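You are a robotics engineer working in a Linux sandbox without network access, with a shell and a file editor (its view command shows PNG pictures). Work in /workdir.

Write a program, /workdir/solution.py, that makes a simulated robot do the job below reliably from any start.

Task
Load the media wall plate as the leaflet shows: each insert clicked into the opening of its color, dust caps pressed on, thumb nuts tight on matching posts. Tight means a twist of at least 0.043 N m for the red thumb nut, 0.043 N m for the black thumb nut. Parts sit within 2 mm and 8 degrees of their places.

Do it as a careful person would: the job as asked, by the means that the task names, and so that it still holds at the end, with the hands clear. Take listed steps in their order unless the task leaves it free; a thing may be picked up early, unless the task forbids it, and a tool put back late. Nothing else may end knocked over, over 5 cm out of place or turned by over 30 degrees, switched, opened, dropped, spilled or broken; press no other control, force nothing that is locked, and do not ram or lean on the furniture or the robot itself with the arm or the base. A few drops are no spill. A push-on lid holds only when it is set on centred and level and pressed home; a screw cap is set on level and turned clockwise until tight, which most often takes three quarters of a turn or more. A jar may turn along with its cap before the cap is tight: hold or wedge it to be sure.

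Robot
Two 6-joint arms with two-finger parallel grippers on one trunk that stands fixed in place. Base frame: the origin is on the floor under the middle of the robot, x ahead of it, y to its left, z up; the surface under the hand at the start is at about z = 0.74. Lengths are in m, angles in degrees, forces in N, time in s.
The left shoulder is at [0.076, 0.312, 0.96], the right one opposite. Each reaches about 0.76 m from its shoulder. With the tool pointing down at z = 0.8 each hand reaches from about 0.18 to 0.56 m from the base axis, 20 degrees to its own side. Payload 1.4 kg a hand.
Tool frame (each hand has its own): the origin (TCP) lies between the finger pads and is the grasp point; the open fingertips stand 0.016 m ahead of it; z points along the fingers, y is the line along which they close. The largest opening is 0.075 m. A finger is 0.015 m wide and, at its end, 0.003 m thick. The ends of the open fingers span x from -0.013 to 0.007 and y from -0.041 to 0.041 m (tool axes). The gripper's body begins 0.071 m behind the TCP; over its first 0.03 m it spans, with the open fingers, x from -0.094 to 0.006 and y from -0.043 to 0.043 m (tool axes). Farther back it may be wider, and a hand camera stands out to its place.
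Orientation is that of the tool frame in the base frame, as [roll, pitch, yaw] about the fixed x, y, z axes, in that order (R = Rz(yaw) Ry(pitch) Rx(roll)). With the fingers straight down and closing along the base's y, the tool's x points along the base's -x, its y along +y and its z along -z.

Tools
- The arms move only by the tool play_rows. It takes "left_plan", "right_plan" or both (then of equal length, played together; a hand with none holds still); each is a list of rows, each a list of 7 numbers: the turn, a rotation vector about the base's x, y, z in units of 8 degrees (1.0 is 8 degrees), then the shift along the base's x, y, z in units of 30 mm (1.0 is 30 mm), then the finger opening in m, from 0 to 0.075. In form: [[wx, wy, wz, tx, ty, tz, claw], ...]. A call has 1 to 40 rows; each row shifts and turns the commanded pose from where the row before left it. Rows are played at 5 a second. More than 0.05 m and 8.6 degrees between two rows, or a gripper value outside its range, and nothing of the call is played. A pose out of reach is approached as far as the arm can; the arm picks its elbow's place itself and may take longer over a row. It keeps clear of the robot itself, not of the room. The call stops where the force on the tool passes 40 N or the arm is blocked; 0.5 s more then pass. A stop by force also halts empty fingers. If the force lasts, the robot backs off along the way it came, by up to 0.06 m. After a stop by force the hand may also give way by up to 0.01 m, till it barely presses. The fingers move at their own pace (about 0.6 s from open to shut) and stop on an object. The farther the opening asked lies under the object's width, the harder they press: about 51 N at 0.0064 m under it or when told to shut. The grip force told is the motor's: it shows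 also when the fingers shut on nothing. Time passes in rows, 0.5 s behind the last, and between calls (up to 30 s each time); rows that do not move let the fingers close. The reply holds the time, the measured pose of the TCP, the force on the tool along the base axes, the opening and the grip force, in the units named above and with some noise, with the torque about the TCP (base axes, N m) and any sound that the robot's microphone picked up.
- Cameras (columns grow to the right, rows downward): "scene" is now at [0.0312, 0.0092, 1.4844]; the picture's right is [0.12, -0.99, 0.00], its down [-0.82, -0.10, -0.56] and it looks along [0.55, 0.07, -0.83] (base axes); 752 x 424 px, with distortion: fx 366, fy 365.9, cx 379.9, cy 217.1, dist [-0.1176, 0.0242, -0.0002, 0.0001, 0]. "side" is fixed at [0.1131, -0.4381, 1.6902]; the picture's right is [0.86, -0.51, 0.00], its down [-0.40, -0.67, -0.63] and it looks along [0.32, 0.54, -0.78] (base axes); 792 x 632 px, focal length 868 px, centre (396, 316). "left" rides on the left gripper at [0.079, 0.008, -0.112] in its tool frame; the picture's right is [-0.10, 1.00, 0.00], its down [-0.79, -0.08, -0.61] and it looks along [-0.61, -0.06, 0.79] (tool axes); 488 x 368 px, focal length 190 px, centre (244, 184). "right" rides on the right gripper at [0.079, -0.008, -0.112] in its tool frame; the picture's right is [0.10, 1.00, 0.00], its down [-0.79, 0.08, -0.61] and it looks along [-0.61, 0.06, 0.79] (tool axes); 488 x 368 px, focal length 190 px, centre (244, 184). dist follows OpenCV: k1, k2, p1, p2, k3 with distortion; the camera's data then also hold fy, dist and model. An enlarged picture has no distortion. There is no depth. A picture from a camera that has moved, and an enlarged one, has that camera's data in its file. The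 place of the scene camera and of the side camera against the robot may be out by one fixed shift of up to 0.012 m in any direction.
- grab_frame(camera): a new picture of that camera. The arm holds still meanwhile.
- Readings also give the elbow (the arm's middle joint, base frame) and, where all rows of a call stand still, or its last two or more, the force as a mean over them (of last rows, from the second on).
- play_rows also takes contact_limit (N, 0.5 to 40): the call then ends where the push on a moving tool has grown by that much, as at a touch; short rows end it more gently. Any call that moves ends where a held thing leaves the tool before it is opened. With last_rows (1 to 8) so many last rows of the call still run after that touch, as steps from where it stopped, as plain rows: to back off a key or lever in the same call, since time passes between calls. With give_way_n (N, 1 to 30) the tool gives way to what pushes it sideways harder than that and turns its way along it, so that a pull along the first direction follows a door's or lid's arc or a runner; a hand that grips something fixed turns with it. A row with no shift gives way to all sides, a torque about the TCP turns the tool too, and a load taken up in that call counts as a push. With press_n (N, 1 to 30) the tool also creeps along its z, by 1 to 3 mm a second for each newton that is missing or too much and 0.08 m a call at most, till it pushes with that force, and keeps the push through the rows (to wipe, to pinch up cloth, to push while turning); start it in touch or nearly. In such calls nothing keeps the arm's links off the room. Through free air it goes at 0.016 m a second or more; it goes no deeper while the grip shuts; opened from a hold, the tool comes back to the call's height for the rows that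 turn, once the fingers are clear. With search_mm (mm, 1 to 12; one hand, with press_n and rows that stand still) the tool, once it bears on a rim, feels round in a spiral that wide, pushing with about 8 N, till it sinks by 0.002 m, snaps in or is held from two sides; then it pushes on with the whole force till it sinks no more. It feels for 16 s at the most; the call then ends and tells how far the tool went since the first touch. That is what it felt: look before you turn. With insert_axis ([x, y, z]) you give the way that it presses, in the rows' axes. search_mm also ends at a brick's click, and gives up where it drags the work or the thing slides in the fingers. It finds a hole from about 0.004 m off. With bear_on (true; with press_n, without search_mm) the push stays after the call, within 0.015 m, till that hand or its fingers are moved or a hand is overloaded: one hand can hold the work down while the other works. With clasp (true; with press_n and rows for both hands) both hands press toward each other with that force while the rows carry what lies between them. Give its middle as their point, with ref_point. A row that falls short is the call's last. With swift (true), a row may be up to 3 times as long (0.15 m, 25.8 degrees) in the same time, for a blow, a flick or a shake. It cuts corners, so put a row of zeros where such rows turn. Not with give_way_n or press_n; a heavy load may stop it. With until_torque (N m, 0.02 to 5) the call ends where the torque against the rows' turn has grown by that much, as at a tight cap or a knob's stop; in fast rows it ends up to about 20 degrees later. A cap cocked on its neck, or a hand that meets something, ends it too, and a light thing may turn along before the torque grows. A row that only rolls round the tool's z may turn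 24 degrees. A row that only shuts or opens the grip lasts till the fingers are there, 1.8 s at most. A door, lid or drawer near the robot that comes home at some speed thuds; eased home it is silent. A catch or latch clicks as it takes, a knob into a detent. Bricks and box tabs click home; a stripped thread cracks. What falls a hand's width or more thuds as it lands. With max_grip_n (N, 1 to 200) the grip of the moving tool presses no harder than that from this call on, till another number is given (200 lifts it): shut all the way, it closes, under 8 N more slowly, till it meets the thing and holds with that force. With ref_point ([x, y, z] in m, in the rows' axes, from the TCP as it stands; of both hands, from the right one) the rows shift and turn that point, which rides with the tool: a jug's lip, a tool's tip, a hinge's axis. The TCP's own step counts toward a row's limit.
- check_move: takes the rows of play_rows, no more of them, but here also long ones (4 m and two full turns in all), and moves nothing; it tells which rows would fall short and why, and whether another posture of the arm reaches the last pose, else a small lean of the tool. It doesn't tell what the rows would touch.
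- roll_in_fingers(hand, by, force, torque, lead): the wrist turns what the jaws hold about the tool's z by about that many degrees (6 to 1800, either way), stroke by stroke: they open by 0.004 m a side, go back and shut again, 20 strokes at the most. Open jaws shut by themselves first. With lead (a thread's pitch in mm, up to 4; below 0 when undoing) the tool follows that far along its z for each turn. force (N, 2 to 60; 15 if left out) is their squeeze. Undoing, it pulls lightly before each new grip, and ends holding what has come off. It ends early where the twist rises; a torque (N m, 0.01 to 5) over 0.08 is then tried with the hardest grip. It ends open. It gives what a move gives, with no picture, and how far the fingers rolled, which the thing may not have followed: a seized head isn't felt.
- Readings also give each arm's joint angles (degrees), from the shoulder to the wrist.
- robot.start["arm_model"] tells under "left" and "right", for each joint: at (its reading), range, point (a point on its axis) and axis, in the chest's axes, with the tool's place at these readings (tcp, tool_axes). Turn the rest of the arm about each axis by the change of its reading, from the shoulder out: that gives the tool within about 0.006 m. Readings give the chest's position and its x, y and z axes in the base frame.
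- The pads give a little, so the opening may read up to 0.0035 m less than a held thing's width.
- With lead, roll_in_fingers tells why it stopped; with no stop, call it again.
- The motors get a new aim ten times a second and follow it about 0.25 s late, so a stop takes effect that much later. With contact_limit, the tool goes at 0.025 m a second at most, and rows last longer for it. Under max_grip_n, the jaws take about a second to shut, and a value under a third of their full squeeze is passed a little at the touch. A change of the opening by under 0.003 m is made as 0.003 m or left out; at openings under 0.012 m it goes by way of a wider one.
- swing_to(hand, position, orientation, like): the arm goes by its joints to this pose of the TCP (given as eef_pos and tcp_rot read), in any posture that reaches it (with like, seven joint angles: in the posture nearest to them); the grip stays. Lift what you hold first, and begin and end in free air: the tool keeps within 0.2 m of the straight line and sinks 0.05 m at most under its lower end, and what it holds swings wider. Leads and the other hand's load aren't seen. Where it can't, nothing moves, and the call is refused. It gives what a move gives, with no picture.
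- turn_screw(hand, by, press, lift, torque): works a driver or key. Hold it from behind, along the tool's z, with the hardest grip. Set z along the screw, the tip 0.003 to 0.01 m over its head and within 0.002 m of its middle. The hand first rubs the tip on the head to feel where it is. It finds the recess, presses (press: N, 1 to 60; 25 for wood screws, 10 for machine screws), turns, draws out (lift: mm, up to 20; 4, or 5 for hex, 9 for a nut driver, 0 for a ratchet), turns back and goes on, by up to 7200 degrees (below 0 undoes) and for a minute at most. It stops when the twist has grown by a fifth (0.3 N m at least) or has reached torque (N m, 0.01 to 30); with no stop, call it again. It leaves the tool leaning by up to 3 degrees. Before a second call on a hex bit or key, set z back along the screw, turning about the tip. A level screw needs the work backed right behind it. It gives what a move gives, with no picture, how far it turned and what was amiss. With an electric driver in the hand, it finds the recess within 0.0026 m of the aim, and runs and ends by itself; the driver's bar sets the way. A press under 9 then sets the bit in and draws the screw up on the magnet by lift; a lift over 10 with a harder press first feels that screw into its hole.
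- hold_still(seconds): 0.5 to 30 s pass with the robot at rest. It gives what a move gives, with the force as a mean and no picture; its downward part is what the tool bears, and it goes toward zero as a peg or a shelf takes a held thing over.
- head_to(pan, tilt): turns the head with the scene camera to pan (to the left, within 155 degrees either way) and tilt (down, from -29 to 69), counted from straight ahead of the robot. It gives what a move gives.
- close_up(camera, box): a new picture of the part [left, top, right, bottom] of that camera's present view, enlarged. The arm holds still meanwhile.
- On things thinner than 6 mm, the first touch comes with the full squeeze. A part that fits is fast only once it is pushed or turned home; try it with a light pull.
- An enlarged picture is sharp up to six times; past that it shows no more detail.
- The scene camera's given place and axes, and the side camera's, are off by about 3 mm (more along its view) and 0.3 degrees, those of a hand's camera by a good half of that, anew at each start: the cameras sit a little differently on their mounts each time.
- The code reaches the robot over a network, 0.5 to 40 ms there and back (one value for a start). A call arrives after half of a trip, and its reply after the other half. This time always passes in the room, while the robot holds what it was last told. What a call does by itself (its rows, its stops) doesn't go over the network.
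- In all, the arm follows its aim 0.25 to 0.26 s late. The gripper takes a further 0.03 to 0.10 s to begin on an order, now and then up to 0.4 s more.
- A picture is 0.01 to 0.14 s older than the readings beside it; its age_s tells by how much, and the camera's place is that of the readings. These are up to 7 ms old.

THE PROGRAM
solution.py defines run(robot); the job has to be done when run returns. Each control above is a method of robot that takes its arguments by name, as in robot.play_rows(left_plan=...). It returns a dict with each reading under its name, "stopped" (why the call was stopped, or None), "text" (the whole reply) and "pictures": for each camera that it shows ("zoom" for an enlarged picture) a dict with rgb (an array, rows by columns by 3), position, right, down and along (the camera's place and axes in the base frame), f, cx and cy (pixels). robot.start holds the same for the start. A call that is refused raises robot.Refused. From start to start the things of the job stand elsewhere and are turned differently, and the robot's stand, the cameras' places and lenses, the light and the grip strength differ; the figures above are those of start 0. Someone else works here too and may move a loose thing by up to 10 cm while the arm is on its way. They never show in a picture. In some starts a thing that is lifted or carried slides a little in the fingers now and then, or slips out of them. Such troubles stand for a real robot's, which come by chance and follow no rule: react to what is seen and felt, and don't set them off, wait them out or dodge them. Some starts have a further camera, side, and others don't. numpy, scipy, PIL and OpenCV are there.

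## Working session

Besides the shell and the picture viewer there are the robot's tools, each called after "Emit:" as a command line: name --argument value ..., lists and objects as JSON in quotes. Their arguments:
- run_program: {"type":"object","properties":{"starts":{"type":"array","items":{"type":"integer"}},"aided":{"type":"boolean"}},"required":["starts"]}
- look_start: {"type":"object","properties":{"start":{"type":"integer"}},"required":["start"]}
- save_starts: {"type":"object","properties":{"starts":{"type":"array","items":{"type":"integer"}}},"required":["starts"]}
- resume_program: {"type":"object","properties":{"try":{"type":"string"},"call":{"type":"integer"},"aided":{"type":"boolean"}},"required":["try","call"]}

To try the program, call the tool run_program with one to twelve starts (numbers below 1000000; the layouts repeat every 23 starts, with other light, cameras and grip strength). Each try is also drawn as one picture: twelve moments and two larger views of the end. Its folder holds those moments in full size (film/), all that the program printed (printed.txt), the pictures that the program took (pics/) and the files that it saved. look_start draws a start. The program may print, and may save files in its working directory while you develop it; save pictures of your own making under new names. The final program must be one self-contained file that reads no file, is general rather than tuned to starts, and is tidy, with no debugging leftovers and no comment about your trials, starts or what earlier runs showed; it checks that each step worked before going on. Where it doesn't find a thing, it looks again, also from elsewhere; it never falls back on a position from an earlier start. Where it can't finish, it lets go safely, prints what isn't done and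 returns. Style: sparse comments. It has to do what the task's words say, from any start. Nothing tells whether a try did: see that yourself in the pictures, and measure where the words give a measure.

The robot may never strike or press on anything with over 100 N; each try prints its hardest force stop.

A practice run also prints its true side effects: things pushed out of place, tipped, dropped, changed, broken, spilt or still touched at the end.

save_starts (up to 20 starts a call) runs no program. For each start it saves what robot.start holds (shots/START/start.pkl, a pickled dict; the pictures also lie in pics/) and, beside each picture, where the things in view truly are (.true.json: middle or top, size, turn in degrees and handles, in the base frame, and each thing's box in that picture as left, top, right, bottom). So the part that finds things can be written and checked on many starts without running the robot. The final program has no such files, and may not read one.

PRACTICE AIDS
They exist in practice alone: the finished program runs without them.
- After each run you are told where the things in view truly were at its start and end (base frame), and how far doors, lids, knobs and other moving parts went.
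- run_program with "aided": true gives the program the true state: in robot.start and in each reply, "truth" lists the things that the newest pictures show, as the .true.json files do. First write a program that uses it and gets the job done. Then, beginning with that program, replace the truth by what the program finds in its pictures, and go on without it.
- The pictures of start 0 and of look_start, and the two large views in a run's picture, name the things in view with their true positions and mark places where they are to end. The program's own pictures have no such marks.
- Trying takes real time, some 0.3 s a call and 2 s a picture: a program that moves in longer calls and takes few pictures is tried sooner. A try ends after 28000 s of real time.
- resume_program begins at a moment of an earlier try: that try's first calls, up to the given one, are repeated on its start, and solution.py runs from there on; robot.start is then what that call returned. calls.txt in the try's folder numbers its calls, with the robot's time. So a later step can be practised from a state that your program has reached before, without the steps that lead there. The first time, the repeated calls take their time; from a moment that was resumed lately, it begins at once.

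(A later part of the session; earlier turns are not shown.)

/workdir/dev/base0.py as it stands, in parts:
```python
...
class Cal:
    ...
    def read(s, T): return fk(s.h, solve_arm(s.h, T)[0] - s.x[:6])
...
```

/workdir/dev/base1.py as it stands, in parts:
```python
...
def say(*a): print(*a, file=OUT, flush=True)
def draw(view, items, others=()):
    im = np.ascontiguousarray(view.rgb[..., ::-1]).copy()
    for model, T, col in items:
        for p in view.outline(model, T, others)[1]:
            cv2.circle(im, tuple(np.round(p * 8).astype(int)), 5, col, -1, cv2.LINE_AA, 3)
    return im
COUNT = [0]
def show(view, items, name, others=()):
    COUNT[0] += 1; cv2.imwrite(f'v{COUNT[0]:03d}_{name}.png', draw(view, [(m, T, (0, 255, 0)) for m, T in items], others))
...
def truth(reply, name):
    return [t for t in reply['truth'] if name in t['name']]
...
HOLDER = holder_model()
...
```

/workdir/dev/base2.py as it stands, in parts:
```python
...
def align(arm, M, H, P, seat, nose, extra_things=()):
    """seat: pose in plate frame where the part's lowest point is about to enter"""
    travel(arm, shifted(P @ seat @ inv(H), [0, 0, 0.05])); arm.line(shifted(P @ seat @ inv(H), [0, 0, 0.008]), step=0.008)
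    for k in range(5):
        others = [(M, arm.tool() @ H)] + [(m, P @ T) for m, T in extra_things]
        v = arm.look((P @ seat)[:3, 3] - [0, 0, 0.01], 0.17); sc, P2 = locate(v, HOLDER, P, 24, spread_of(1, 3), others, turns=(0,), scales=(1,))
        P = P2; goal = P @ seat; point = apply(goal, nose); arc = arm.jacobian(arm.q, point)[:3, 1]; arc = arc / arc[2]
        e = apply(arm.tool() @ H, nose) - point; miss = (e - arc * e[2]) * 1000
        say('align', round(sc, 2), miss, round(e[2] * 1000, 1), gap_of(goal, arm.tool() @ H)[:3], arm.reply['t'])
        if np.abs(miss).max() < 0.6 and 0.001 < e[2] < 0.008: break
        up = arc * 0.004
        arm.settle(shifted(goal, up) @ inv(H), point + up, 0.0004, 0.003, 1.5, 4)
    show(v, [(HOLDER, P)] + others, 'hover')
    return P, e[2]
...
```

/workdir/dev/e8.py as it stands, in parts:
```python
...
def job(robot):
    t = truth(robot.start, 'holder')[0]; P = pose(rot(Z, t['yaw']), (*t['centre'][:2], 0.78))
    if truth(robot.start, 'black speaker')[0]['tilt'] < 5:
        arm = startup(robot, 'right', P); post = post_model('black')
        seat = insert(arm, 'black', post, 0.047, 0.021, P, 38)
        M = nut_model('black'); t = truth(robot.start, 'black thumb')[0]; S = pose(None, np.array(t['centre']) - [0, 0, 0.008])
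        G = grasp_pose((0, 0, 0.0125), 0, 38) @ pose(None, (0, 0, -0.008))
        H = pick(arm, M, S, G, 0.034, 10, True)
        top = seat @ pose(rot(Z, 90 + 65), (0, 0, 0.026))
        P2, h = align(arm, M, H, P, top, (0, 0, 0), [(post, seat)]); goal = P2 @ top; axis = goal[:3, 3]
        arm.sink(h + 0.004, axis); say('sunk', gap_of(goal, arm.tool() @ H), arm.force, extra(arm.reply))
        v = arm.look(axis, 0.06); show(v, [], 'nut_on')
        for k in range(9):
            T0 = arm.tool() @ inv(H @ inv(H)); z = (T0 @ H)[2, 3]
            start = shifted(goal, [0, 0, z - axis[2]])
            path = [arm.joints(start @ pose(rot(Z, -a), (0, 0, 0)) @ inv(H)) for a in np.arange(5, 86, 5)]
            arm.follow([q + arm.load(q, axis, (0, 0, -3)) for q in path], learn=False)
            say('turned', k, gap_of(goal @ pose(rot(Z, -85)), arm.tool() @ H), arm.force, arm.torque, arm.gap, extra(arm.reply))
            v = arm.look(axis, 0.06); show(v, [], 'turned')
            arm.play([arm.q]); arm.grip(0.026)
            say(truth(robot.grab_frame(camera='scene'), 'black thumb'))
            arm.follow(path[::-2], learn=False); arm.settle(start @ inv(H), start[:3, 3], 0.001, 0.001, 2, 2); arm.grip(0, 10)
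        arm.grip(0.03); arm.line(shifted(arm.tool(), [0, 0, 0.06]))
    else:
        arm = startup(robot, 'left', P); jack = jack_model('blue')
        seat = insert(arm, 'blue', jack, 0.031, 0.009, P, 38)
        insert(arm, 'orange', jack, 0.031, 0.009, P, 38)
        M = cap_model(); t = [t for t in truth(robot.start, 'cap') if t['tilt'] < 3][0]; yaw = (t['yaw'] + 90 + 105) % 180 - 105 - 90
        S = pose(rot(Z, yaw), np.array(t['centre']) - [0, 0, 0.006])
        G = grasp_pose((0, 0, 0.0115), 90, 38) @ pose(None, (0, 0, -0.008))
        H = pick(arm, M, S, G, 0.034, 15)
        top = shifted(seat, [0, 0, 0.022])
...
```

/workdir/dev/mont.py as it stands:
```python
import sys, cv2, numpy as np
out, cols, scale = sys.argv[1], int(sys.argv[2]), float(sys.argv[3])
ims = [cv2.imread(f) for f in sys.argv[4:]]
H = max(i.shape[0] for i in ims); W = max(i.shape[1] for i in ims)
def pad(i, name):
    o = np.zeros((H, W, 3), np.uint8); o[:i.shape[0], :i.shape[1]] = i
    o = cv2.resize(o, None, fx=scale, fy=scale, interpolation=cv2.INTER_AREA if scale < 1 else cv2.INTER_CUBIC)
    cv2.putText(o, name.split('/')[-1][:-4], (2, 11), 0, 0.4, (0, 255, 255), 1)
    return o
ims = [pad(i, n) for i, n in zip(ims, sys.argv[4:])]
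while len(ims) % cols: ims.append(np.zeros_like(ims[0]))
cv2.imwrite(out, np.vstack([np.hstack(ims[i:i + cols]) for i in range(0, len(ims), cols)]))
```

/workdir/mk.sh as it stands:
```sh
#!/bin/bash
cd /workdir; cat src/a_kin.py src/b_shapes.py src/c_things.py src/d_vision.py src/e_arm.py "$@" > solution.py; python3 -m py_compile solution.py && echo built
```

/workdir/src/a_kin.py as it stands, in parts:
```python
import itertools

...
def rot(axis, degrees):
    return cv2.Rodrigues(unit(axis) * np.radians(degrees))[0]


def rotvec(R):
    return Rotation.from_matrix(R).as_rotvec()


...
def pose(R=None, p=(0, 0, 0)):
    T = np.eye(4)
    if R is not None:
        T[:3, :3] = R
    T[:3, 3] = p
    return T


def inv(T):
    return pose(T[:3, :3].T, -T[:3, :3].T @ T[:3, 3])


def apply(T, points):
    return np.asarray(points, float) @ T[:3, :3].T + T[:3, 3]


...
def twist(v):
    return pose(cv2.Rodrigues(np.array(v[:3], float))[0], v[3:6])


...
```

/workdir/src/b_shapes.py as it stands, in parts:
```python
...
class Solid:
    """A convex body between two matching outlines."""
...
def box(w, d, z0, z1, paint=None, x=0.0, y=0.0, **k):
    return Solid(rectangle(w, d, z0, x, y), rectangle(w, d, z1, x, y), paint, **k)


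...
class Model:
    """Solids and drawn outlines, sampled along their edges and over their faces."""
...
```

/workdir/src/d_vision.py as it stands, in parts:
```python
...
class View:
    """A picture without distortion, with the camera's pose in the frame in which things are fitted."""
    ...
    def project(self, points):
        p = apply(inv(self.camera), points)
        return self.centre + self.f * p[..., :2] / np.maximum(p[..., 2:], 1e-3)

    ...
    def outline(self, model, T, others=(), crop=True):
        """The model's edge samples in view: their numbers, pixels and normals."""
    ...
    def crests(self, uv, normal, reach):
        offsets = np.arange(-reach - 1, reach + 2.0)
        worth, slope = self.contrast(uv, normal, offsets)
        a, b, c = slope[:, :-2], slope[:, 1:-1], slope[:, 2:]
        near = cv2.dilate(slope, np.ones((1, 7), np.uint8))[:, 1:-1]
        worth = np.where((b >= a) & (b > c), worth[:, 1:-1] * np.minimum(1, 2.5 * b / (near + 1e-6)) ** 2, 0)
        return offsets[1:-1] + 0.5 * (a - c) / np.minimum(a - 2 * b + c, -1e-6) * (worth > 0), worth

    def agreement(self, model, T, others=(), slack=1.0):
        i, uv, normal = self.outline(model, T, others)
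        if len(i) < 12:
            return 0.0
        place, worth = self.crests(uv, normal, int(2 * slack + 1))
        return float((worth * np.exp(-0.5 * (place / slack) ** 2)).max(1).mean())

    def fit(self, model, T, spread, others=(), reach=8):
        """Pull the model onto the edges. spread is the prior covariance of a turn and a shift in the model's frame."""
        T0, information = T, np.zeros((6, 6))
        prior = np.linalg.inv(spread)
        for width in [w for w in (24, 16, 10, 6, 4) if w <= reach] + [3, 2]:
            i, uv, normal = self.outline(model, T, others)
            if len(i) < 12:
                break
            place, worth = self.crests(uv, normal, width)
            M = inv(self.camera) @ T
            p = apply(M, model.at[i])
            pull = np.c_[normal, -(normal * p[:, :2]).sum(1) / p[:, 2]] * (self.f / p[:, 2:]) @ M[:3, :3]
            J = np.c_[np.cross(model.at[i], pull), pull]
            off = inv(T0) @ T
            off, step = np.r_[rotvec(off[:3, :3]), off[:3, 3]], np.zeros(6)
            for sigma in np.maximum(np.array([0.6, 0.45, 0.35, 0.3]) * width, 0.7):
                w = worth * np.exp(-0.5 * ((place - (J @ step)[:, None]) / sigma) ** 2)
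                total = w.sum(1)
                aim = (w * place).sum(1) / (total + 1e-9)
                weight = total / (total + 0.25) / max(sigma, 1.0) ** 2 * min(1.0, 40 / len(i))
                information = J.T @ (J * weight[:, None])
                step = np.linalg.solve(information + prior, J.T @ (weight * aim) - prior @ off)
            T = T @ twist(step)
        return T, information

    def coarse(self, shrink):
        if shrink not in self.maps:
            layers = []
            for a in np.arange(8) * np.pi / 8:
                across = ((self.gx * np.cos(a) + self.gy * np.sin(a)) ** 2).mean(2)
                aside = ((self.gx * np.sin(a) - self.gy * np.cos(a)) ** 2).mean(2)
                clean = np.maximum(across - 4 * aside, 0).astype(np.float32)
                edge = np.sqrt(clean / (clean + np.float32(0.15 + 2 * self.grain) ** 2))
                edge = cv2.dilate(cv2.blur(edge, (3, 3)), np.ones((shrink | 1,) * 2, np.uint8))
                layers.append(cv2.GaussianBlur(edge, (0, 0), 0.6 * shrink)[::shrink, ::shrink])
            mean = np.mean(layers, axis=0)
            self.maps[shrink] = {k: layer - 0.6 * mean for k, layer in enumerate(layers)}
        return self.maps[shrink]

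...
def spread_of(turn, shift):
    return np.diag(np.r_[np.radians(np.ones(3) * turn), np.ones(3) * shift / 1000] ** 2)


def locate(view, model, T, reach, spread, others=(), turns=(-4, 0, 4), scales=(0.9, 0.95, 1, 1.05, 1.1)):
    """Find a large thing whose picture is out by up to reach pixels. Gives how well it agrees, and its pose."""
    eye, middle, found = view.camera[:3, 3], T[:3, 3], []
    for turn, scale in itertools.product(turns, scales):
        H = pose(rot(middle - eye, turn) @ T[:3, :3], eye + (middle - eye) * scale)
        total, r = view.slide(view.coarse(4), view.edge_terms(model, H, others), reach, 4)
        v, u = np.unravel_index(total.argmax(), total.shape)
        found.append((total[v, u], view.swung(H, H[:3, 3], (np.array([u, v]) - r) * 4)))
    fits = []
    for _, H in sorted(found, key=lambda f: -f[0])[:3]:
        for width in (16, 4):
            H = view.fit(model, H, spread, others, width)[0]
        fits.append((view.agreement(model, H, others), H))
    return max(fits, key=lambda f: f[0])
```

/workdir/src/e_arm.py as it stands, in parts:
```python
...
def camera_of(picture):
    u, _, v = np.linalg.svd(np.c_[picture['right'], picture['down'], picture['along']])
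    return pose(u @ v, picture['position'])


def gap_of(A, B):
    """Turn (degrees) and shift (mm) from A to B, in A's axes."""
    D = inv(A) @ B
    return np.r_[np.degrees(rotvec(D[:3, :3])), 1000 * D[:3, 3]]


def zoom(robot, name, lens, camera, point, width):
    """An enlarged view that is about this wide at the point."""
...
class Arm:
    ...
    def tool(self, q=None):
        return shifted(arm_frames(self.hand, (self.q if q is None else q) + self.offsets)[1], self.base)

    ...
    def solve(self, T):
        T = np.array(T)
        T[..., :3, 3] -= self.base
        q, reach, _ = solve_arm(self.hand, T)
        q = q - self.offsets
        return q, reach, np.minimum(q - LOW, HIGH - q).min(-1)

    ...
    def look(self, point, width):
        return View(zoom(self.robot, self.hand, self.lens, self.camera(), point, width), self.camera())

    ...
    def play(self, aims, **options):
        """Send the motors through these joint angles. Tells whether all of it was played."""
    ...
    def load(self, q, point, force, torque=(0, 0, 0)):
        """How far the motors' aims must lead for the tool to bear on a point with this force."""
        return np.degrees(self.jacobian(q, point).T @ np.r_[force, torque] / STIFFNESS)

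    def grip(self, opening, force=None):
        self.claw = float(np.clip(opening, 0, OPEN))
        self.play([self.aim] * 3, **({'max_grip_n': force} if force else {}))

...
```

```bash
cd /workdir && for s in 1 2; do cat runs/012_start$s/out.txt | sed "s/'size': [^]]*], //g" | cut -c1-220; echo; done
```

```text
fingers right 0.69 [-2.79  1.05  1.3 ]
cal [-0.7   0.36 -0.37  1.3   1.35  3.06] [-1.11  2.56 -2.06] lag [ 0.36  1.42  0.83  0.78  1.13  0.77 -0.4  -1.7  -0.59 -1.06 -1.08 -0.73]
pre 0.47 [-0.3  -1.18 -0.32  5.89 -3.93 -0.12]
at [-0.03 -1.56 -0.39 -1.47  0.57 -0.46] [-0.7  0.5  0. ]
grip 0.0162 57.9
held 0.44 [-0.17  0.36  0.65 -0.88  2.62 -0.06]
align 0.63 [-4.58  0.29  0.  ] 6.5 [-0.25  0.14  0.83] 30.6
align 0.6 [ 0.7  -0.73  0.  ] 4.8 [ 0.64 -0.32  0.82] 32.6
align 0.61 [-0.19  0.93  0.  ] 3.6 [ 0.25 -0.01  1.  ] 36.5
align 0.6 [0.1  0.14 0.  ] 3.7 [ 0.35 -0.17  0.95] 37.6
rod in [-0.04 -0.06  0.19 -0.34 -0.07 12.91] [ 0.7 -1.3  1.4]
set [ 0.26 -0.26  0.79 -1.03  1.07 13.32] [-0.1 -0.1  0.1]
sunk [-0.31 -0.69  0.78 -0.19 -0.74  6.39] [-0.2  0.1  1.1]
low [-0.7  -0.8   0.91 -0.7  -2.16 -0.84] [-0.3  0.6  6.2]
pulse 9 True [-0.7  -0.8   0.91 -0.8  -2.17 -1.04] [-2.  -0.9  6.4] ['t: 44.7']
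pulse 12 True [-0.7  -0.8   0.81 -0.23 -1.63 -0.84] [0.6 0.  7.4] ['t: 46.2']
pulse 15 True [-0.89 -0.89  0.95 -1.39 -1.99 -1.15] [-2.5 -2.1  5.9] ['t: 47.7']
pulse 18 True [-1.28 -1.    0.69 -0.27 -1.36 -2.08] [-1.4 -1.3  9.6] ['t: 49.3', 'heard: snap']
[{'name': 'black speaker post', 'centre': [0.526, -0.039, 0.783], 'yaw': -94.0, 'tilt': 0, 'foot_top_z': [0.759, 0.806]}, {'name': 'black thumb nut', 'centre': [0.508, -0.242, 0.76], 'yaw': -89.0, 'tilt': 0, 'foot_top_z'
pre 0.47 [-1.43 -0.78 -1.63 -6.07 -6.41 -0.33]
at [ 0.93  0.4   0.14  1.03 -0.92 -0.53] [-0.4 -0.7 -0.6]
grip 0.015 11.1
held 0.4 [ 0.1  -0.49 -0.36 -1.79 -0.91  0.73]
align 0.6 [-0.99  0.7   0.  ] 10.8 [ 0.33 -0.13  0.05] 74.1
align 0.57 [-0.46  1.    0.  ] 4.9 [0.38 0.34 0.59] 77.0
align 0.58 [0.12 1.11 0.  ] 4.2 [0.57 0.22 0.2 ] 78.1
align 0.58 [-0.49 -0.84  0.  ] 3.2 [0.3  0.68 0.6 ] 82.0
align 0.56 [ 0.79 -1.89  0.  ] 3.6 [-0.04  0.85  0.03] 85.8
sunk [ 0.29  0.87  0.78 -0.17  0.12  0.16] [-2.  -1.6  1.6] ['t: 88.3']
turned 0 [ 0.02  0.54  0.4  -2.68  0.59  0.39] [-2.6 -2.3  2.9] [ 0.02 -0.01  0.04] 0.0151 ['t: 92.7']
[{'name': 'black thumb nut', 'centre': [0.579, -0.058, 0.788], 'yaw': -142.0, 'tilt': 0, 'foot_top_z': [0.78, 0.796]}]
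turned 1 [ -0.47   2.11   0.88 -11.04  -1.87  -7.51] [-2.9 -1.4  1.1] [ 0.02 -0.02  0.05] 0.0 ['t: 107.4']
[{'name': 'black thumb nut', 'centre': [0.579, -0.058, 0.788], 'yaw': -142.0, 'tilt': 0, 'foot_top_z': [0.78, 0.796]}]
turned 2 [ -1.9    2.41   1.01 -11.7   -6.14 -10.83] [-2.2 -2.  -0.5] [ 0.01 -0.03  0.  ] 0.0 ['t: 122.4']
[{'name': 'black thumb nut', 'centre': [0.579, -0.058, 0.788], 'yaw': -142.0, 'tilt': 0, 'foot_top_z': [0.78, 0.796]}]
turned 3 [ -0.83   2.48   0.95 -13.44  -1.23  -8.78] [-3.2 -1.5  1.7] [0.06 0.   0.06] 0.0 ['t: 137.3']
[{'name': 'black thumb nut', 'centre': [0.579, -0.058, 0.788], 'yaw': -142.0, 'tilt': 0, 'foot_top_z': [0.78, 0.796]}]
turned 4 [ -2.11   2.1    0.44  -8.59  -9.72 -11.5 ] [-2.7 -2.4 -0.5] [ 0.03 -0.03  0.03] 0.0 ['t: 152.3']
[{'name': 'black thumb nut', 'centre': [0.579, -0.058, 0.788], 'yaw': -142.0, 'tilt': 0, 'foot_top_z': [0.78, 0.796]}]
turned 5 [ -1.8    2.31   0.77 -11.76  -6.16 -11.11] [-3.  -2.7 -0.2] [0.05 0.   0.04] 0.0 ['t: 167.2']
[{'name': 'black thumb nut', 'centre': [0.579, -0.058, 0.788], 'yaw': -142.0, 'tilt': 0, 'foot_top_z': [0.78, 0.796]}]
turned 6 [-2.21  2.28  0.38 -9.16 -8.25 -8.7 ] [-2.6 -2.2 -0.1] [ 0.05 -0.04 -0.01] 0.0 ['t: 182.4']
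[{'name': 'black thumb nut', 'centre': [0.579, -0.058, 0.788], 'yaw': -142.0, 'tilt': 0, 'foot_top_z': [0.78, 0.796]}]
turned 7 [-1.88  2.31  0.41 -9.94 -9.35 -8.11] [-2.5 -3.   0.2] [ 0.03 -0.04  0.02] 0.0 ['t: 197.4']
[{'name': 'black thumb nut', 'centre': [0.579, -0.058, 0.788], 'yaw': -142.0, 'tilt': 0, 'foot_top_z': [0.78, 0.796]}]
turned 8 [ -2.04   2.2    0.4   -9.43  -9.29 -10.5 ] [-1.7 -2.5  0. ] [0.07 0.   0.01] 0.0 ['t: 212.5']
[{'name': 'black thumb nut', 'centre': [0.579, -0.058, 0.788], 'yaw': -142.0, 'tilt': 0, 'foot_top_z': [0.78, 0.796]}]

fingers left 0.71 [ 2.15  2.11 -1.96]
cal [-0.03  0.24  0.17  0.04  0.37 -1.85] [-0.15  0.53  1.06] lag [ 0.32  1.28  1.12  0.97  1.18  0.82 -0.4  -1.4  -0.98 -1.3  -1.04 -0.74]
pre 0.53 [-1.99 -0.4  -0.47  0.8  -1.08 -1.34]
at [-0.89 -0.93  0.13 -0.55 -0.05 -0.74] [0.  0.2 0.1]
grip 0.0163 58.4
held 0.59 [-1.76  1.68  0.59 -0.71  2.01  1.91]
align 0.76 [-3.51 -1.29  0.  ] 6.4 [-0.46  0.37 -0.61] 29.8
align 0.73 [1.08 0.03 0.  ] 4.9 [ 0.43  1.18 -0.77] 33.6
align 0.73 [0.26 0.86 0.  ] 4.2 [0.15 0.9  0.34] 36.5
align 0.73 [0.15 0.26 0.  ] 4.3 [0.18 0.45 0.92] 37.6
sunk [-0.33  0.57  0.95 -0.15 -0.01  6.83] [-1.9  0.9  0.9]
low [-0.54  0.63  0.92 -0.43 -0.53  4.51] [ 1.  -0.2  3.7]
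pulse 9 True [-0.64  0.7   0.98 -1.   -0.45  2.21] [-3.5  1.8  5.2] ['t: 41.5']
pulse 12 True [-0.64  0.7   0.98 -1.21 -0.37  2.01] [-2.1  0.9  6.7] ['t: 43.0']
pulse 15 True [-0.64  0.62  0.92 -0.45 -0.7   1.31] [-2.7  0.7  6.3] ['t: 44.5']
pulse 18 True [-0.64  0.7   0.98 -0.19 -0.8  -0.49] [-2.4  1.2  6.4] ['t: 46.0']
pulse 21 True [-0.85  0.76  1.05 -1.82 -0.05 -2.51] [-3.3  1.5  7.9] ['t: 47.8', 'heard: snap']
[{'name': 'blue data jack', 'centre': [0.575, 0.08, 0.787], 'yaw': -95.0, 'tilt': 1, 'foot_top_z': [0.771, 0.803]}]
pre 0.53 [-1.6  -0.5  -0.31 -2.4  -1.29 -1.07]
at [-0.96 -1.08  0.23 -0.29 -0.64 -0.35] [ 0.5 -0.4  0.2]
grip 0.0163 58.3
held 0.64 [-1.62  1.79  0.21  0.34  2.57  1.16]
align 0.65 [-4.94 -1.19  0.  ] 10.1 [-0.35  0.36 -0.61] 69.5
align 0.62 [ 0.15 -0.58  0.  ] 5.2 [0.3  0.62 0.37] 73.3
sunk [-0.32  1.03  0.26  0.52 -0.33  6.95] [-0.3 -0.2  1.5]
low [-0.62  1.01  0.26  0.13 -0.8   3.72] [ 0.  -0.1  4.3]
pulse 9 True [-0.72  1.01  0.26  0.33 -0.92  2.51] [-2.   1.2  7.7] ['t: 77.2']
pulse 12 True [-0.73  1.08  0.23  0.49 -0.81  1.61] [-3.1  0.6  9. ] ['t: 78.7']
pulse 15 True [-0.73  1.08  0.23  0.39 -0.83  1.11] [-2.4  1.5  7.1] ['t: 80.3']
pulse 18 True [-0.93  1.15  0.19  1.08 -1.26 -2.31] [-2.5  0.5  8.1] ['t: 81.8', 'heard: snap']
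[{'name': 'orange data jack', 'centre': [0.533, 0.085, 0.787], 'yaw': -96.0, 'tilt': 1, 'foot_top_z': [0.771, 0.803]}]
pre 0.68 [-0.65  0.14  0.88 -2.99  2.7  -0.81]
at [ 0.23 -0.14 -0.05 -0.51 -1.09  0.17] [-0.4 -0.2 -0.2]
grip 0.018 10.4
held 0.56 [0.02 0.24 1.17 1.14 0.33 0.81]
align 0.72 [-0.03  3.47  0.  ] 8.9 [0.11 0.22 0.11] 107.4
align 0.62 [-0.56 -2.    0.  ] 3.4 [-0.79 -1.51  0.33] 111.3
align 0.64 [-0.03 -0.42  0.  ] 3.6 [-0.65 -1.06  0.44] 115.2
sunk [-1.06 -0.85  0.53  0.41 -0.48 -0.9 ] [-2.1  0.9  1.2] ['t: 116.7']
low [-1.37 -0.78  0.5  -0.05 -1.34 -2.6 ] [-1.   1.5  6.3]
pulse 6 True [-1.77 -0.72  0.47 -0.16 -1.95 -8.11] [0.3 0.6 6.1] ['t: 119.2']
pulse 9 True [-1.77 -0.72  0.47 -0.16 -1.96 -8.31] [-2.  -0.3  6.9] ['t: 120.7']
pulse 12 True [-1.77 -0.72  0.47 -0.17 -1.86 -8.51] [-1.6 -0.3  6.6] ['t: 122.2']
pulse 15 True [ -1.97  -0.65   0.43   0.29  -3.02 -11.41] [-0.7  1.   6.4] ['t: 123.7', 'heard: snap']
[{'name': 'dust cap', 'centre': [0.581, 0.345, 0.749], 'yaw': 176.0, 'tilt': 90, 'foot_top_z': [0.74, 0.758]}, {'name': 'dust cap', 'centre': [0.575, 0.08, 0.8], 'yaw': -97.0, 'tilt': 1, 'foot_top_z': [0.794, 0.807]}]
```

```bash
cd /workdir
grep -v "^align\|^pre\|^at\|^grip" runs/012_start24/out.txt | sed "s/'size': [^]]*], //g" | cut -c1-180 | sed -n 3,26p; tail -16 runs/012_start5/out.txt | cut -c1-160; ls runs/012_start1/v0* | head -9 | tail -6; python3 dev/mont.py /tmp/a.png 4 0.95 runs/012_start1/v00[5-8]*.png runs/012_start24/v00[5-8]*.png runs/012_start2/v01[0-2]*.png runs/012_start5/v009*
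```

```text
held 0.52 [-0.17 -0.03  1.89 -1.33  3.45 -0.08]
rod in [ 0.13  0.04 -0.21  0.88  0.06 12.09] [1.  0.1 0.3]
set [ 0.41  0.59 -0.07 -0.92  1.36 13.38] [0.1 0.5 0.8]
sunk [-0.17  0.04 -0.12  1.2  -0.27  5.94] [-0.9 -0.7  1.7]
low [-0.57 -0.13 -0.04  0.92 -1.28 -0.9 ] [2.4 0.1 4.8]
pulse 9 True [-0.56 -0.13 -0.14  1.03 -1.17 -1.1 ] [0.  0.2 7.3] ['t: 40.5']
pulse 12 True [-0.47 -0.13 -0.04  0.52 -1.27 -1.09] [-0.4 -0.1  6.5] ['t: 42.1']
pulse 15 True [-0.46 -0.21  0.1  -1.19 -2.29 -1.88] [ 0.3 -0.2  4.6] ['t: 43.6', 'heard: snap']
[{'name': 'black speaker post', 'centre': [0.526, -0.039, 0.783], 'yaw': -96.0, 'tilt': 0, 'foot_top_z': [0.759, 0.806]}, {'name': 'black thumb nut', 'centre': [0.51, -0.24, 0.76],
held 0.43 [ 0.21 -0.68  0.18 -2.87  0.94  1.38]
sunk [ 1.37  1.04 -0.7   0.39 -0.27  1.39] [-2.2 -1.2  1.6] ['t: 73.3']
turned 0 [-0.19  0.27  0.3  -1.73  1.01  1.58] [-2.7 -2.3  2.4] [0.03 0.   0.03] 0.0151 ['t: 77.5']
[{'name': 'black thumb nut', 'centre': [0.568, -0.042, 0.784], 'yaw': -83.0, 'tilt': 138, 'foot_top_z': [0.772, 0.795]}]
turned 1 [-1.28  1.62 -0.   -4.74 -5.5  -6.27] [-2.9 -2.7 -0.8] [0.03 0.02 0.04] 0.0 ['t: 92.7']
[{'name': 'black thumb nut', 'centre': [0.568, -0.042, 0.784], 'yaw': -83.0, 'tilt': 138, 'foot_top_z': [0.772, 0.795]}]
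turned 2 [-0.77  0.94  0.07 -3.54 -2.04 -5.24] [-1.5 -1.6  1.3] [ 0.04 -0.03  0.  ] 0.0 ['t: 107.8']
[{'name': 'black thumb nut', 'centre': [0.568, -0.042, 0.784], 'yaw': -83.0, 'tilt': 138, 'foot_top_z': [0.772, 0.795]}]
turned 3 [ -2.17   4.09   1.64 -19.05  -4.25 -13.19] [-4.4 -1.9  0.4] [ 0.03 -0.01  0.03] 0.0 ['t: 122.9']
[{'name': 'black thumb nut', 'centre': [0.568, -0.042, 0.784], 'yaw': -83.0, 'tilt': 138, 'foot_top_z': [0.772, 0.795]}]
turned 4 [-1.96  2.2   0.52 -6.61 -6.56 -3.71] [-2.7 -2.1  0.7] [0.02 0.   0.02] 0.0 ['t: 138.2']
[{'name': 'black thumb nut', 'centre': [0.568, -0.042, 0.784], 'yaw': -83.0, 'tilt': 138, 'foot_top_z': [0.772, 0.795]}]
turned 5 [-2.02  1.89  0.37 -6.62 -6.74 -2.79] [-3.1 -3.1 -0.3] [0.05 0.02 0.02] 0.0 ['t: 153.9']
[{'name': 'black thumb nut', 'centre': [0.568, -0.042, 0.784], 'yaw': -83.0, 'tilt': 138, 'foot_top_z': [0.772, 0.795]}]
turned 6 [-2.04  2.2   0.56 -6.22 -6.61 -0.71] [-2.6 -2.5  0.8] [ 0.07 -0.01  0.03] 0.0 ['t: 169.0']
pulse 18 True [ 0.01  0.78 -0.15  2.97 -2.16 -0.75] [-1.4  0.7  8.4] ['t: 79.4', 'heard: snap']
[{'name': 'orange data jack', 'centre': [0.519, 0.024, 0.787], 'size': [0.017, 0.021, 0.031], 'yaw': -84.0, 'tilt': 2, 'foot_top_z': [0.771, 0.803]}]
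pre 0.11 [ 5.08 -0.56 -0.52 -0.22 -0.7  11.29]
at [ 0.06 -1.97  0.12 -1.06  2.12 -0.65] [ 0.  -0.8 -0.7]
grip 0.0 33.9
held 0.04 [ 0.65 -0.88  2.8  -3.84  0.83  2.74]
align 0.67 [-2.3  -2.75  0.  ] 9.0 [-0.05 -0.46 -0.66] 104.9
align 0.72 [-0.23 -0.47  0.  ] 5.3 [ 0.3   0.96 -1.47] 106.9
sunk [ 0.03  1.22 -1.59  1.53 -0.38  2.23] [-1.3  0.3  4.2] ['t: 108.5']
low [-0.17  1.16 -1.75  1.81 -1.16  0.61] [-1.3 -0.1  5.4]
pulse 6 True [-0.17  1.16 -1.75  2.35 -0.7   0.51] [-1.9  1.   7. ] ['t: 111.0']
pulse 9 True [-0.26  1.25 -1.69  2.09  0.08  0.3 ] [-5.3  2.2  8.9] ['t: 112.5']
pulse 12 True [-0.25  1.33 -1.73  2.56 -0.05  0.51] [-4.5  2.1 10. ] ['t: 114.1']
pulse 15 True [-0.25  1.33 -1.73  2.64 -0.26  0.21] [-4.   1.  10.3] ['t: 115.6']
pulse 18 True [-0.24  1.4  -1.67  1.47  0.44  0.51] [-4.3  1.6 10. ] ['t: 117.2']
[{'name': 'dust cap', 'centre': [0.604, 0.141, 0.746], 'size': [0.018, 0.023, 0.012], 'yaw': -144.0, 'tilt': 0, 'foot_top_z': [0.74, 0.752]}, {'name': 'dust cap
runs/012_start1/v004_pre.png
runs/012_start1/v005_held.png
runs/012_start1/v006_hover.png
runs/012_start1/v007_nut_on.png
runs/012_start1/v008_turned.png
runs/012_start1/v009_turned.png
```

View /tmp/a.png

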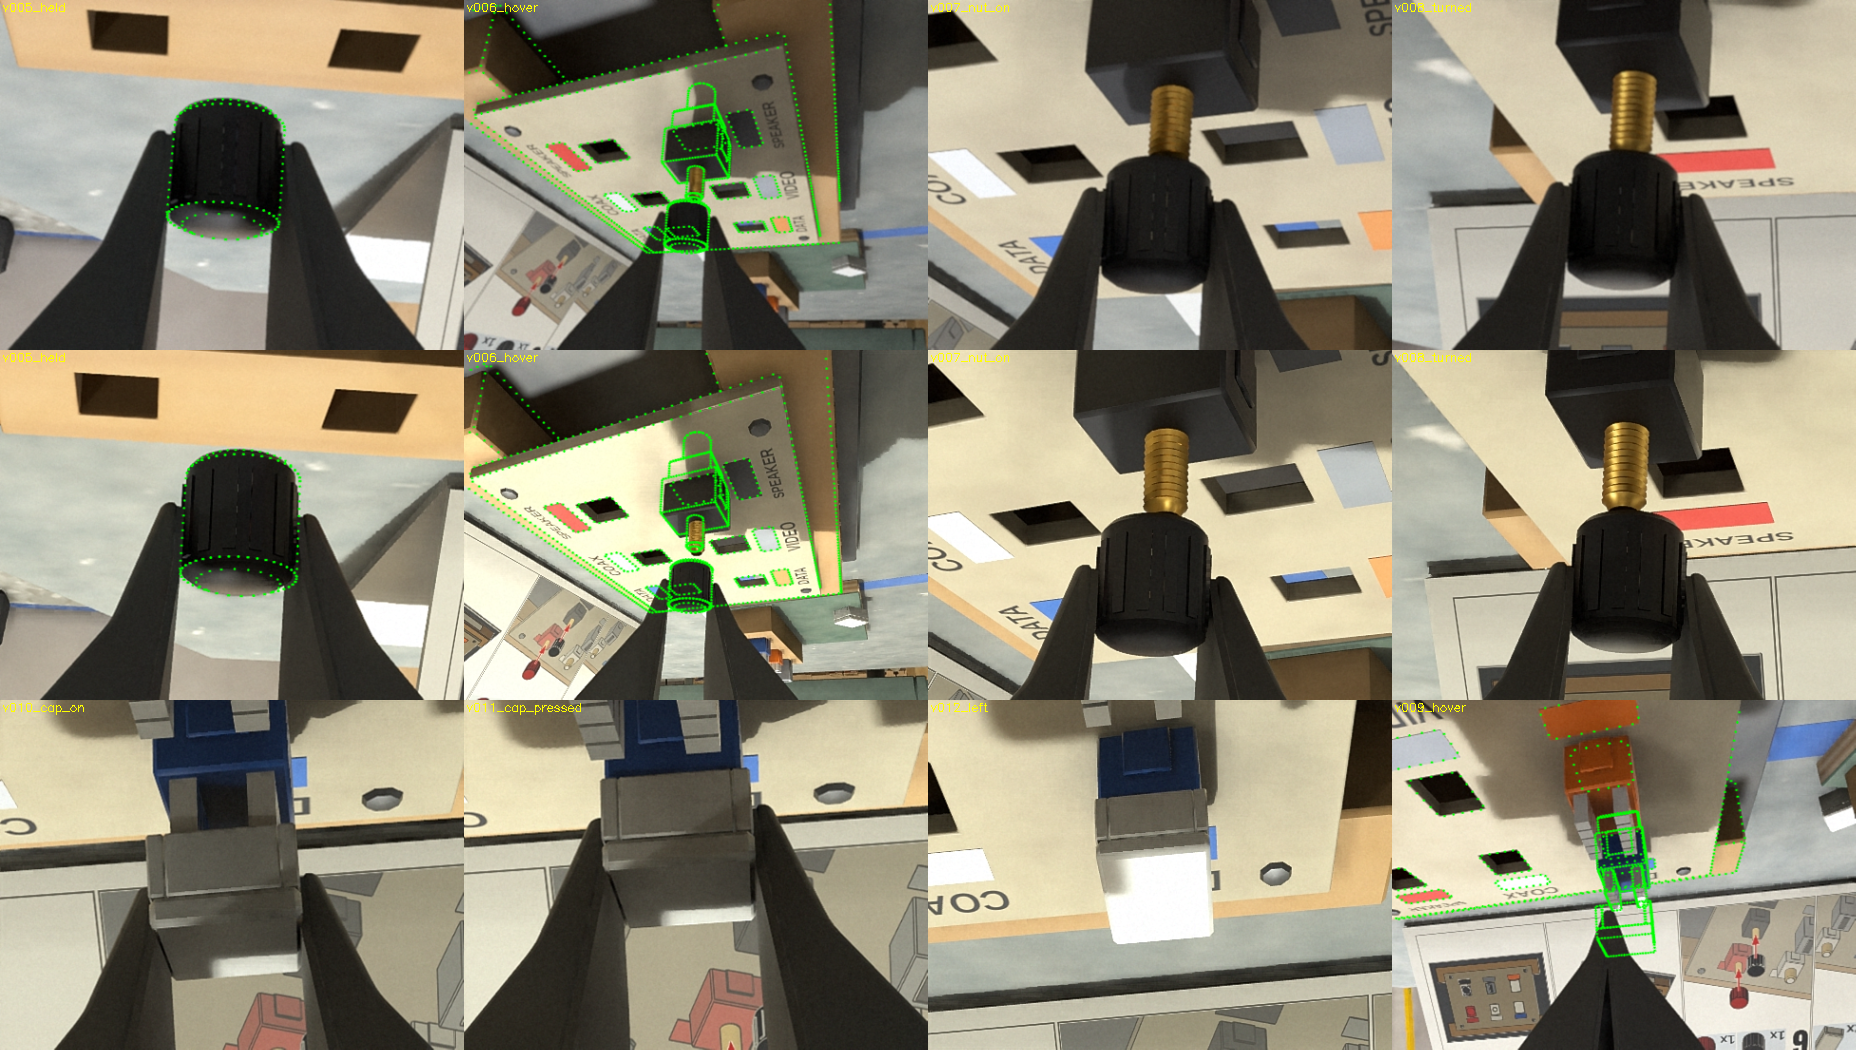

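```bash
cd /workdir && python3 - <<'E'
s=open('src/d_vision.py').read()
a=s.index("    def fit(self"); b=s.index("    def coarse(")
s=s[:a]+'''    def pulls(self, model, T, others, width):
        """For each edge sample, how a turn and a shift of the model move it, and the edges found across it."""
        i, uv, normal = self.outline(model, T, others)
        if len(i) < 12:
            return None
        M = inv(self.camera) @ T
        p = apply(M, model.at[i])
        pull = np.c_[normal, -(normal * p[:, :2]).sum(1) / p[:, 2]] * (self.f / p[:, 2:]) @ M[:3, :3]
        return np.c_[np.cross(model.at[i], pull), pull], *self.crests(uv, normal, width)

'''+s[b:]
s=s.replace('''def locate(''','''def fit(views, model, T, spread, others=(), reach=8, about=None):
    """Pull the model onto the edges. spread is the covariance of its turn and shift from the expected pose."""
    about, prior = T if about is None else about, np.linalg.inv(spread)
    for width in [w for w in (24, 16, 10, 6, 4) if w <= reach] + [3, 2]:
        found = [p for p in (view.pulls(model, T, others, width) for view in views) if p]
        off, step = inv(about) @ T, np.zeros(6)
        off = np.r_[rotvec(off[:3, :3]), off[:3, 3]]
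        for sigma in np.maximum(np.array([0.6, 0.45, 0.35, 0.3]) * width, 0.7):
            A, b = prior.copy(), -prior @ off
            for J, place, worth in found:
                w = worth * np.exp(-0.5 * ((place - (J @ step)[:, None]) / sigma) ** 2)
                total = w.sum(1)
                weight = total / (total + 0.25) / max(sigma, 1.0) ** 2 * min(1.0, 40 / len(J))
                A += J.T @ (J * weight[:, None])
                b += J.T @ (weight * (w * place).sum(1) / (total + 1e-9))
            step = np.linalg.solve(A, b)
        T = T @ twist(step)
    return T


def locate(''')
s=s.replace("H = view.fit(model, H, spread, others, width)[0]","H = fit([view], model, H, spread, others, width)")
open('src/d_vision.py','w').write(s)
E
cat >> src/c_things.py <<'E'


@functools.lru_cache(None)
def hand_model(gap):
    """The gripper in its tool frame, for an opening in whole millimetres."""
    cuts = ((16.5, 1, 5.5, 2), (9, -8, 7, 3), (-15, -28, 7, 6.4), (-42, -58, 7, 17), (-52, -93, 7, 21), (-62, -94, 7, 25))
    solids = []
    for s in (-1, 1):
        rings = [np.array([[a, gap / 2, z], [b, gap / 2, z], [b, gap / 2 + t, z], [a, gap / 2 + t, z]]) * [1e-3, s * 1e-3, 1e-3]
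                 for z, a, b, t in cuts]
        solids += [Solid(u, v, edges=False) for u, v in zip(rings, rings[1:])]
    solids += [box(101, 88, -88, -62, x=-43.5, edges=False), box(60, 60, -200, -88, x=-44, edges=False),
               box(90, 24, -128, -108, x=30, edges=False), box(26, 40, -134, -106, x=86, edges=False)]
    return Model(solids, spots=1)
E
sed -i 's/^import itertools$/import functools\nimport itertools/' src/a_kin.py
python3 - <<'E'
s=open('/workdir/dev/base2.py').read()
s=s.replace("""        P = P2; goal""","""        if k == 1:
            sv = View(zoom(arm.robot, 'scene', SCENE[0], camera_of(SCENE[0]), P[:3, 3], 0.1), None); sv.camera = SCENE[1]
            hand = (hand_model(round(arm.gap * 1000)), arm.tool())
            sc2, P3 = locate(sv, HOLDER, P2, 24, spread_of(1, 3), others + [hand], turns=(0,), scales=(1,)); sv.camera = P2 @ inv(P3) @ sv.camera
            near = arm.look(apply(arm.tool() @ H, M.middle), 0.06); S = arm.tool() @ H
            S2 = fit([near, sv], M, S, spread_of((2, 2, 0.1), 2), [hand], 6); say('two views', round(sc2, 2), gap_of(S, S2), near.agreement(M, S2, [hand]), sv.agreement(M, S2, [hand]))
            u, w = sv.project(S[:3, 3]).astype(int); im = draw(sv, [(M, S2, (0, 255, 0)), (HOLDER, P2, (0, 0, 255))] + [(m, P2 @ T, (255, 0, 0)) for m, T in extra_things], [hand, (M, S2)])
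            COUNT[0] += 1; cv2.imwrite(f'v{COUNT[0]:03d}_scene.png', cv2.resize(im[max(w - 92, 0):w + 92, max(u - 122, 0):u + 122], None, fx=2, fy=2)); show(near, [(M, S2)], 'near', [hand])
            H[:] = inv(arm.tool()) @ S2
        P = P2; goal""").replace("if np.abs(miss).max() < 0.6 and","if k and np.abs(miss).max() < 0.5 and").replace("for k in range(5):","for k in range(7):")
s="SCENE = []\n"+s
open('/workdir/dev/base2.py','w').write(s)
s=open('/workdir/dev/e8.py').read()
s=s.replace("""    if truth(robot.start, 'black speaker')""","""    robot.head_to(pan=float(np.degrees(np.arctan2(P[1, 3], P[0, 3]))), tilt=55); SCENE.append(robot.grab_frame(camera='scene')['pictures']['scene'])
    z = zoom(robot, 'scene', SCENE[0], camera_of(SCENE[0]), P[:3, 3], 0.1); v = View(z, camera_of(z)); sc, T = locate(v, HOLDER, P, 60, spread_of(1, 10), turns=(0,), scales=(1,)); SCENE.append(P @ inv(T) @ v.camera); say('scene', sc, gap_of(P, T))
    if truth(robot.start, 'black speaker')""")
s=s.replace("""            arm.play([arm.q]); arm.grip(0.026)""","""            if k == 0: arm.play([arm.q] * 2); arm.play([arm.aim + arm.load(arm.q, axis, (0, 0, 0))] * 2); say('eased', gap_of(goal @ pose(rot(Z, -85)), arm.tool() @ H), arm.force)
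            arm.play([arm.q]); arm.grip(0.026)""").replace("arm.grip(0, 10)\n","arm.grip(0, 10)\n            if arm.gap < 0.01: break\n").replace("for k in range(9)","for k in range(12)")
open('/workdir/dev/e8.py','w').write(s)
E
./mk.sh dev/base1.py dev/base2.py dev/e8.py
```

```text
built
```

Emit:
run_program --starts '[1,24]' --aided true

```text
start 1: the program ran to its end; ended at 209 s after 150 calls; force stops 0; side effects: none; picture: runs/013_start1/film.png
truly, at the start (base frame, m): wall plate holder middle [0.551, 0.005, 0.76], turned -94.0 degrees; grey video coupler middle [0.572, 0.3, 0.783], turned -90.0 degrees; orange data jack middle [0.572, 0.25, 0.782], turned -90.0 degrees; blue data jack middle [0.572, 0.2, 0.782], turned -90.0 degrees; black speaker post middle [0.572, -0.16, 0.778], turned -90.0 degrees; white coax coupler middle [0.469, -0.2, 0.748], turned 82.0 degrees; red speaker post middle [0.439, -0.173, 0.748], turned -95.0 degrees; dust cap middle [0.604, 0.165, 0.752], turned -148.0 degrees; dust cap middle [0.49, 0.215, 0.758], turned 37.0 degrees; red thumb nut middle [0.526, -0.2, 0.76], turned -124.0 degrees; black thumb nut middle [0.51, -0.24, 0.76], turned -90.0 degrees; jack parts board middle [0.54, 0.25, 0.758], turned -90.0 degrees
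truly, at the end (base frame, m): wall plate holder middle [0.551, 0.005, 0.76], turned -94.0 degrees; grey video coupler middle [0.572, 0.3, 0.783], turned -90.0 degrees; orange data jack middle [0.572, 0.25, 0.782], turned -90.0 degrees; blue data jack middle [0.572, 0.2, 0.782], turned -90.0 degrees; black speaker post middle [0.526, -0.039, 0.783], turned -95.0 degrees; white coax coupler middle [0.468, -0.2, 0.748], turned 82.0 degrees; red speaker post middle [0.439, -0.173, 0.748], turned -95.0 degrees; dust cap middle [0.604, 0.165, 0.752], turned -148.0 degrees; dust cap middle [0.49, 0.215, 0.758], turned 37.0 degrees; red thumb nut middle [0.525, -0.2, 0.76], turned -123.0 degrees; black thumb nut middle [0.526, -0.039, 0.806], turned -39.0 degrees; post parts board middle [0.539, -0.21, 0.758], turned -90.0 degrees; wall plate leaflet middle [0.79, 0.039, 0.873], turned -94.0 degrees; jack parts board middle [0.54, 0.25, 0.758], turned -90.0 degrees

start 24: the program ran to its end; ended at 273 s after 195 calls; force stops 1, the hardest at 40 N; side effects: none; picture: runs/013_start24/film.png
truly, at the start (base frame, m): wall plate holder middle [0.551, 0.005, 0.76], turned -94.0 degrees; grey video coupler middle [0.572, 0.3, 0.783], turned -90.0 degrees; orange data jack middle [0.572, 0.25, 0.782], turned -90.0 degrees; blue data jack middle [0.572, 0.2, 0.782], turned -90.0 degrees; black speaker post middle [0.572, -0.16, 0.778], turned -90.0 degrees; white coax coupler middle [0.469, -0.2, 0.748], turned 82.0 degrees; red speaker post middle [0.439, -0.173, 0.748], turned -95.0 degrees; dust cap middle [0.604, 0.165, 0.752], turned -148.0 degrees; dust cap middle [0.49, 0.215, 0.758], turned 37.0 degrees; red thumb nut middle [0.526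, -0.2, 0.76], turned -124.0 degrees; black thumb nut middle [0.51, -0.24, 0.76], turned -90.0 degrees; jack parts board middle [0.54, 0.25, 0.758], turned -90.0 degrees
truly, at the end (base frame, m): wall plate holder middle [0.551, 0.005, 0.76], turned -94.0 degrees; grey video coupler middle [0.572, 0.3, 0.783], turned -90.0 degrees; orange data jack middle [0.572, 0.25, 0.782], turned -90.0 degrees; blue data jack middle [0.572, 0.2, 0.782], turned -90.0 degrees; black speaker post middle [0.526, -0.039, 0.783], turned -95.0 degrees; white coax coupler middle [0.469, -0.2, 0.748], turned 81.0 degrees; red speaker post middle [0.439, -0.173, 0.748], turned -95.0 degrees; dust cap middle [0.604, 0.165, 0.752], turned -148.0 degrees; dust cap middle [0.49, 0.215, 0.758], turned 37.0 degrees; red thumb nut middle [0.525, -0.2, 0.76], turned -123.0 degrees; black thumb nut middle [0.526, -0.039, 0.806], turned 87.0 degrees; post parts board middle [0.539, -0.21, 0.758], turned -90.0 degrees; wall plate leaflet middle [0.79, 0.039, 0.873], turned -94.0 degrees; jack parts board middle [0.54, 0.25, 0.758], turned -90.0 degrees
```

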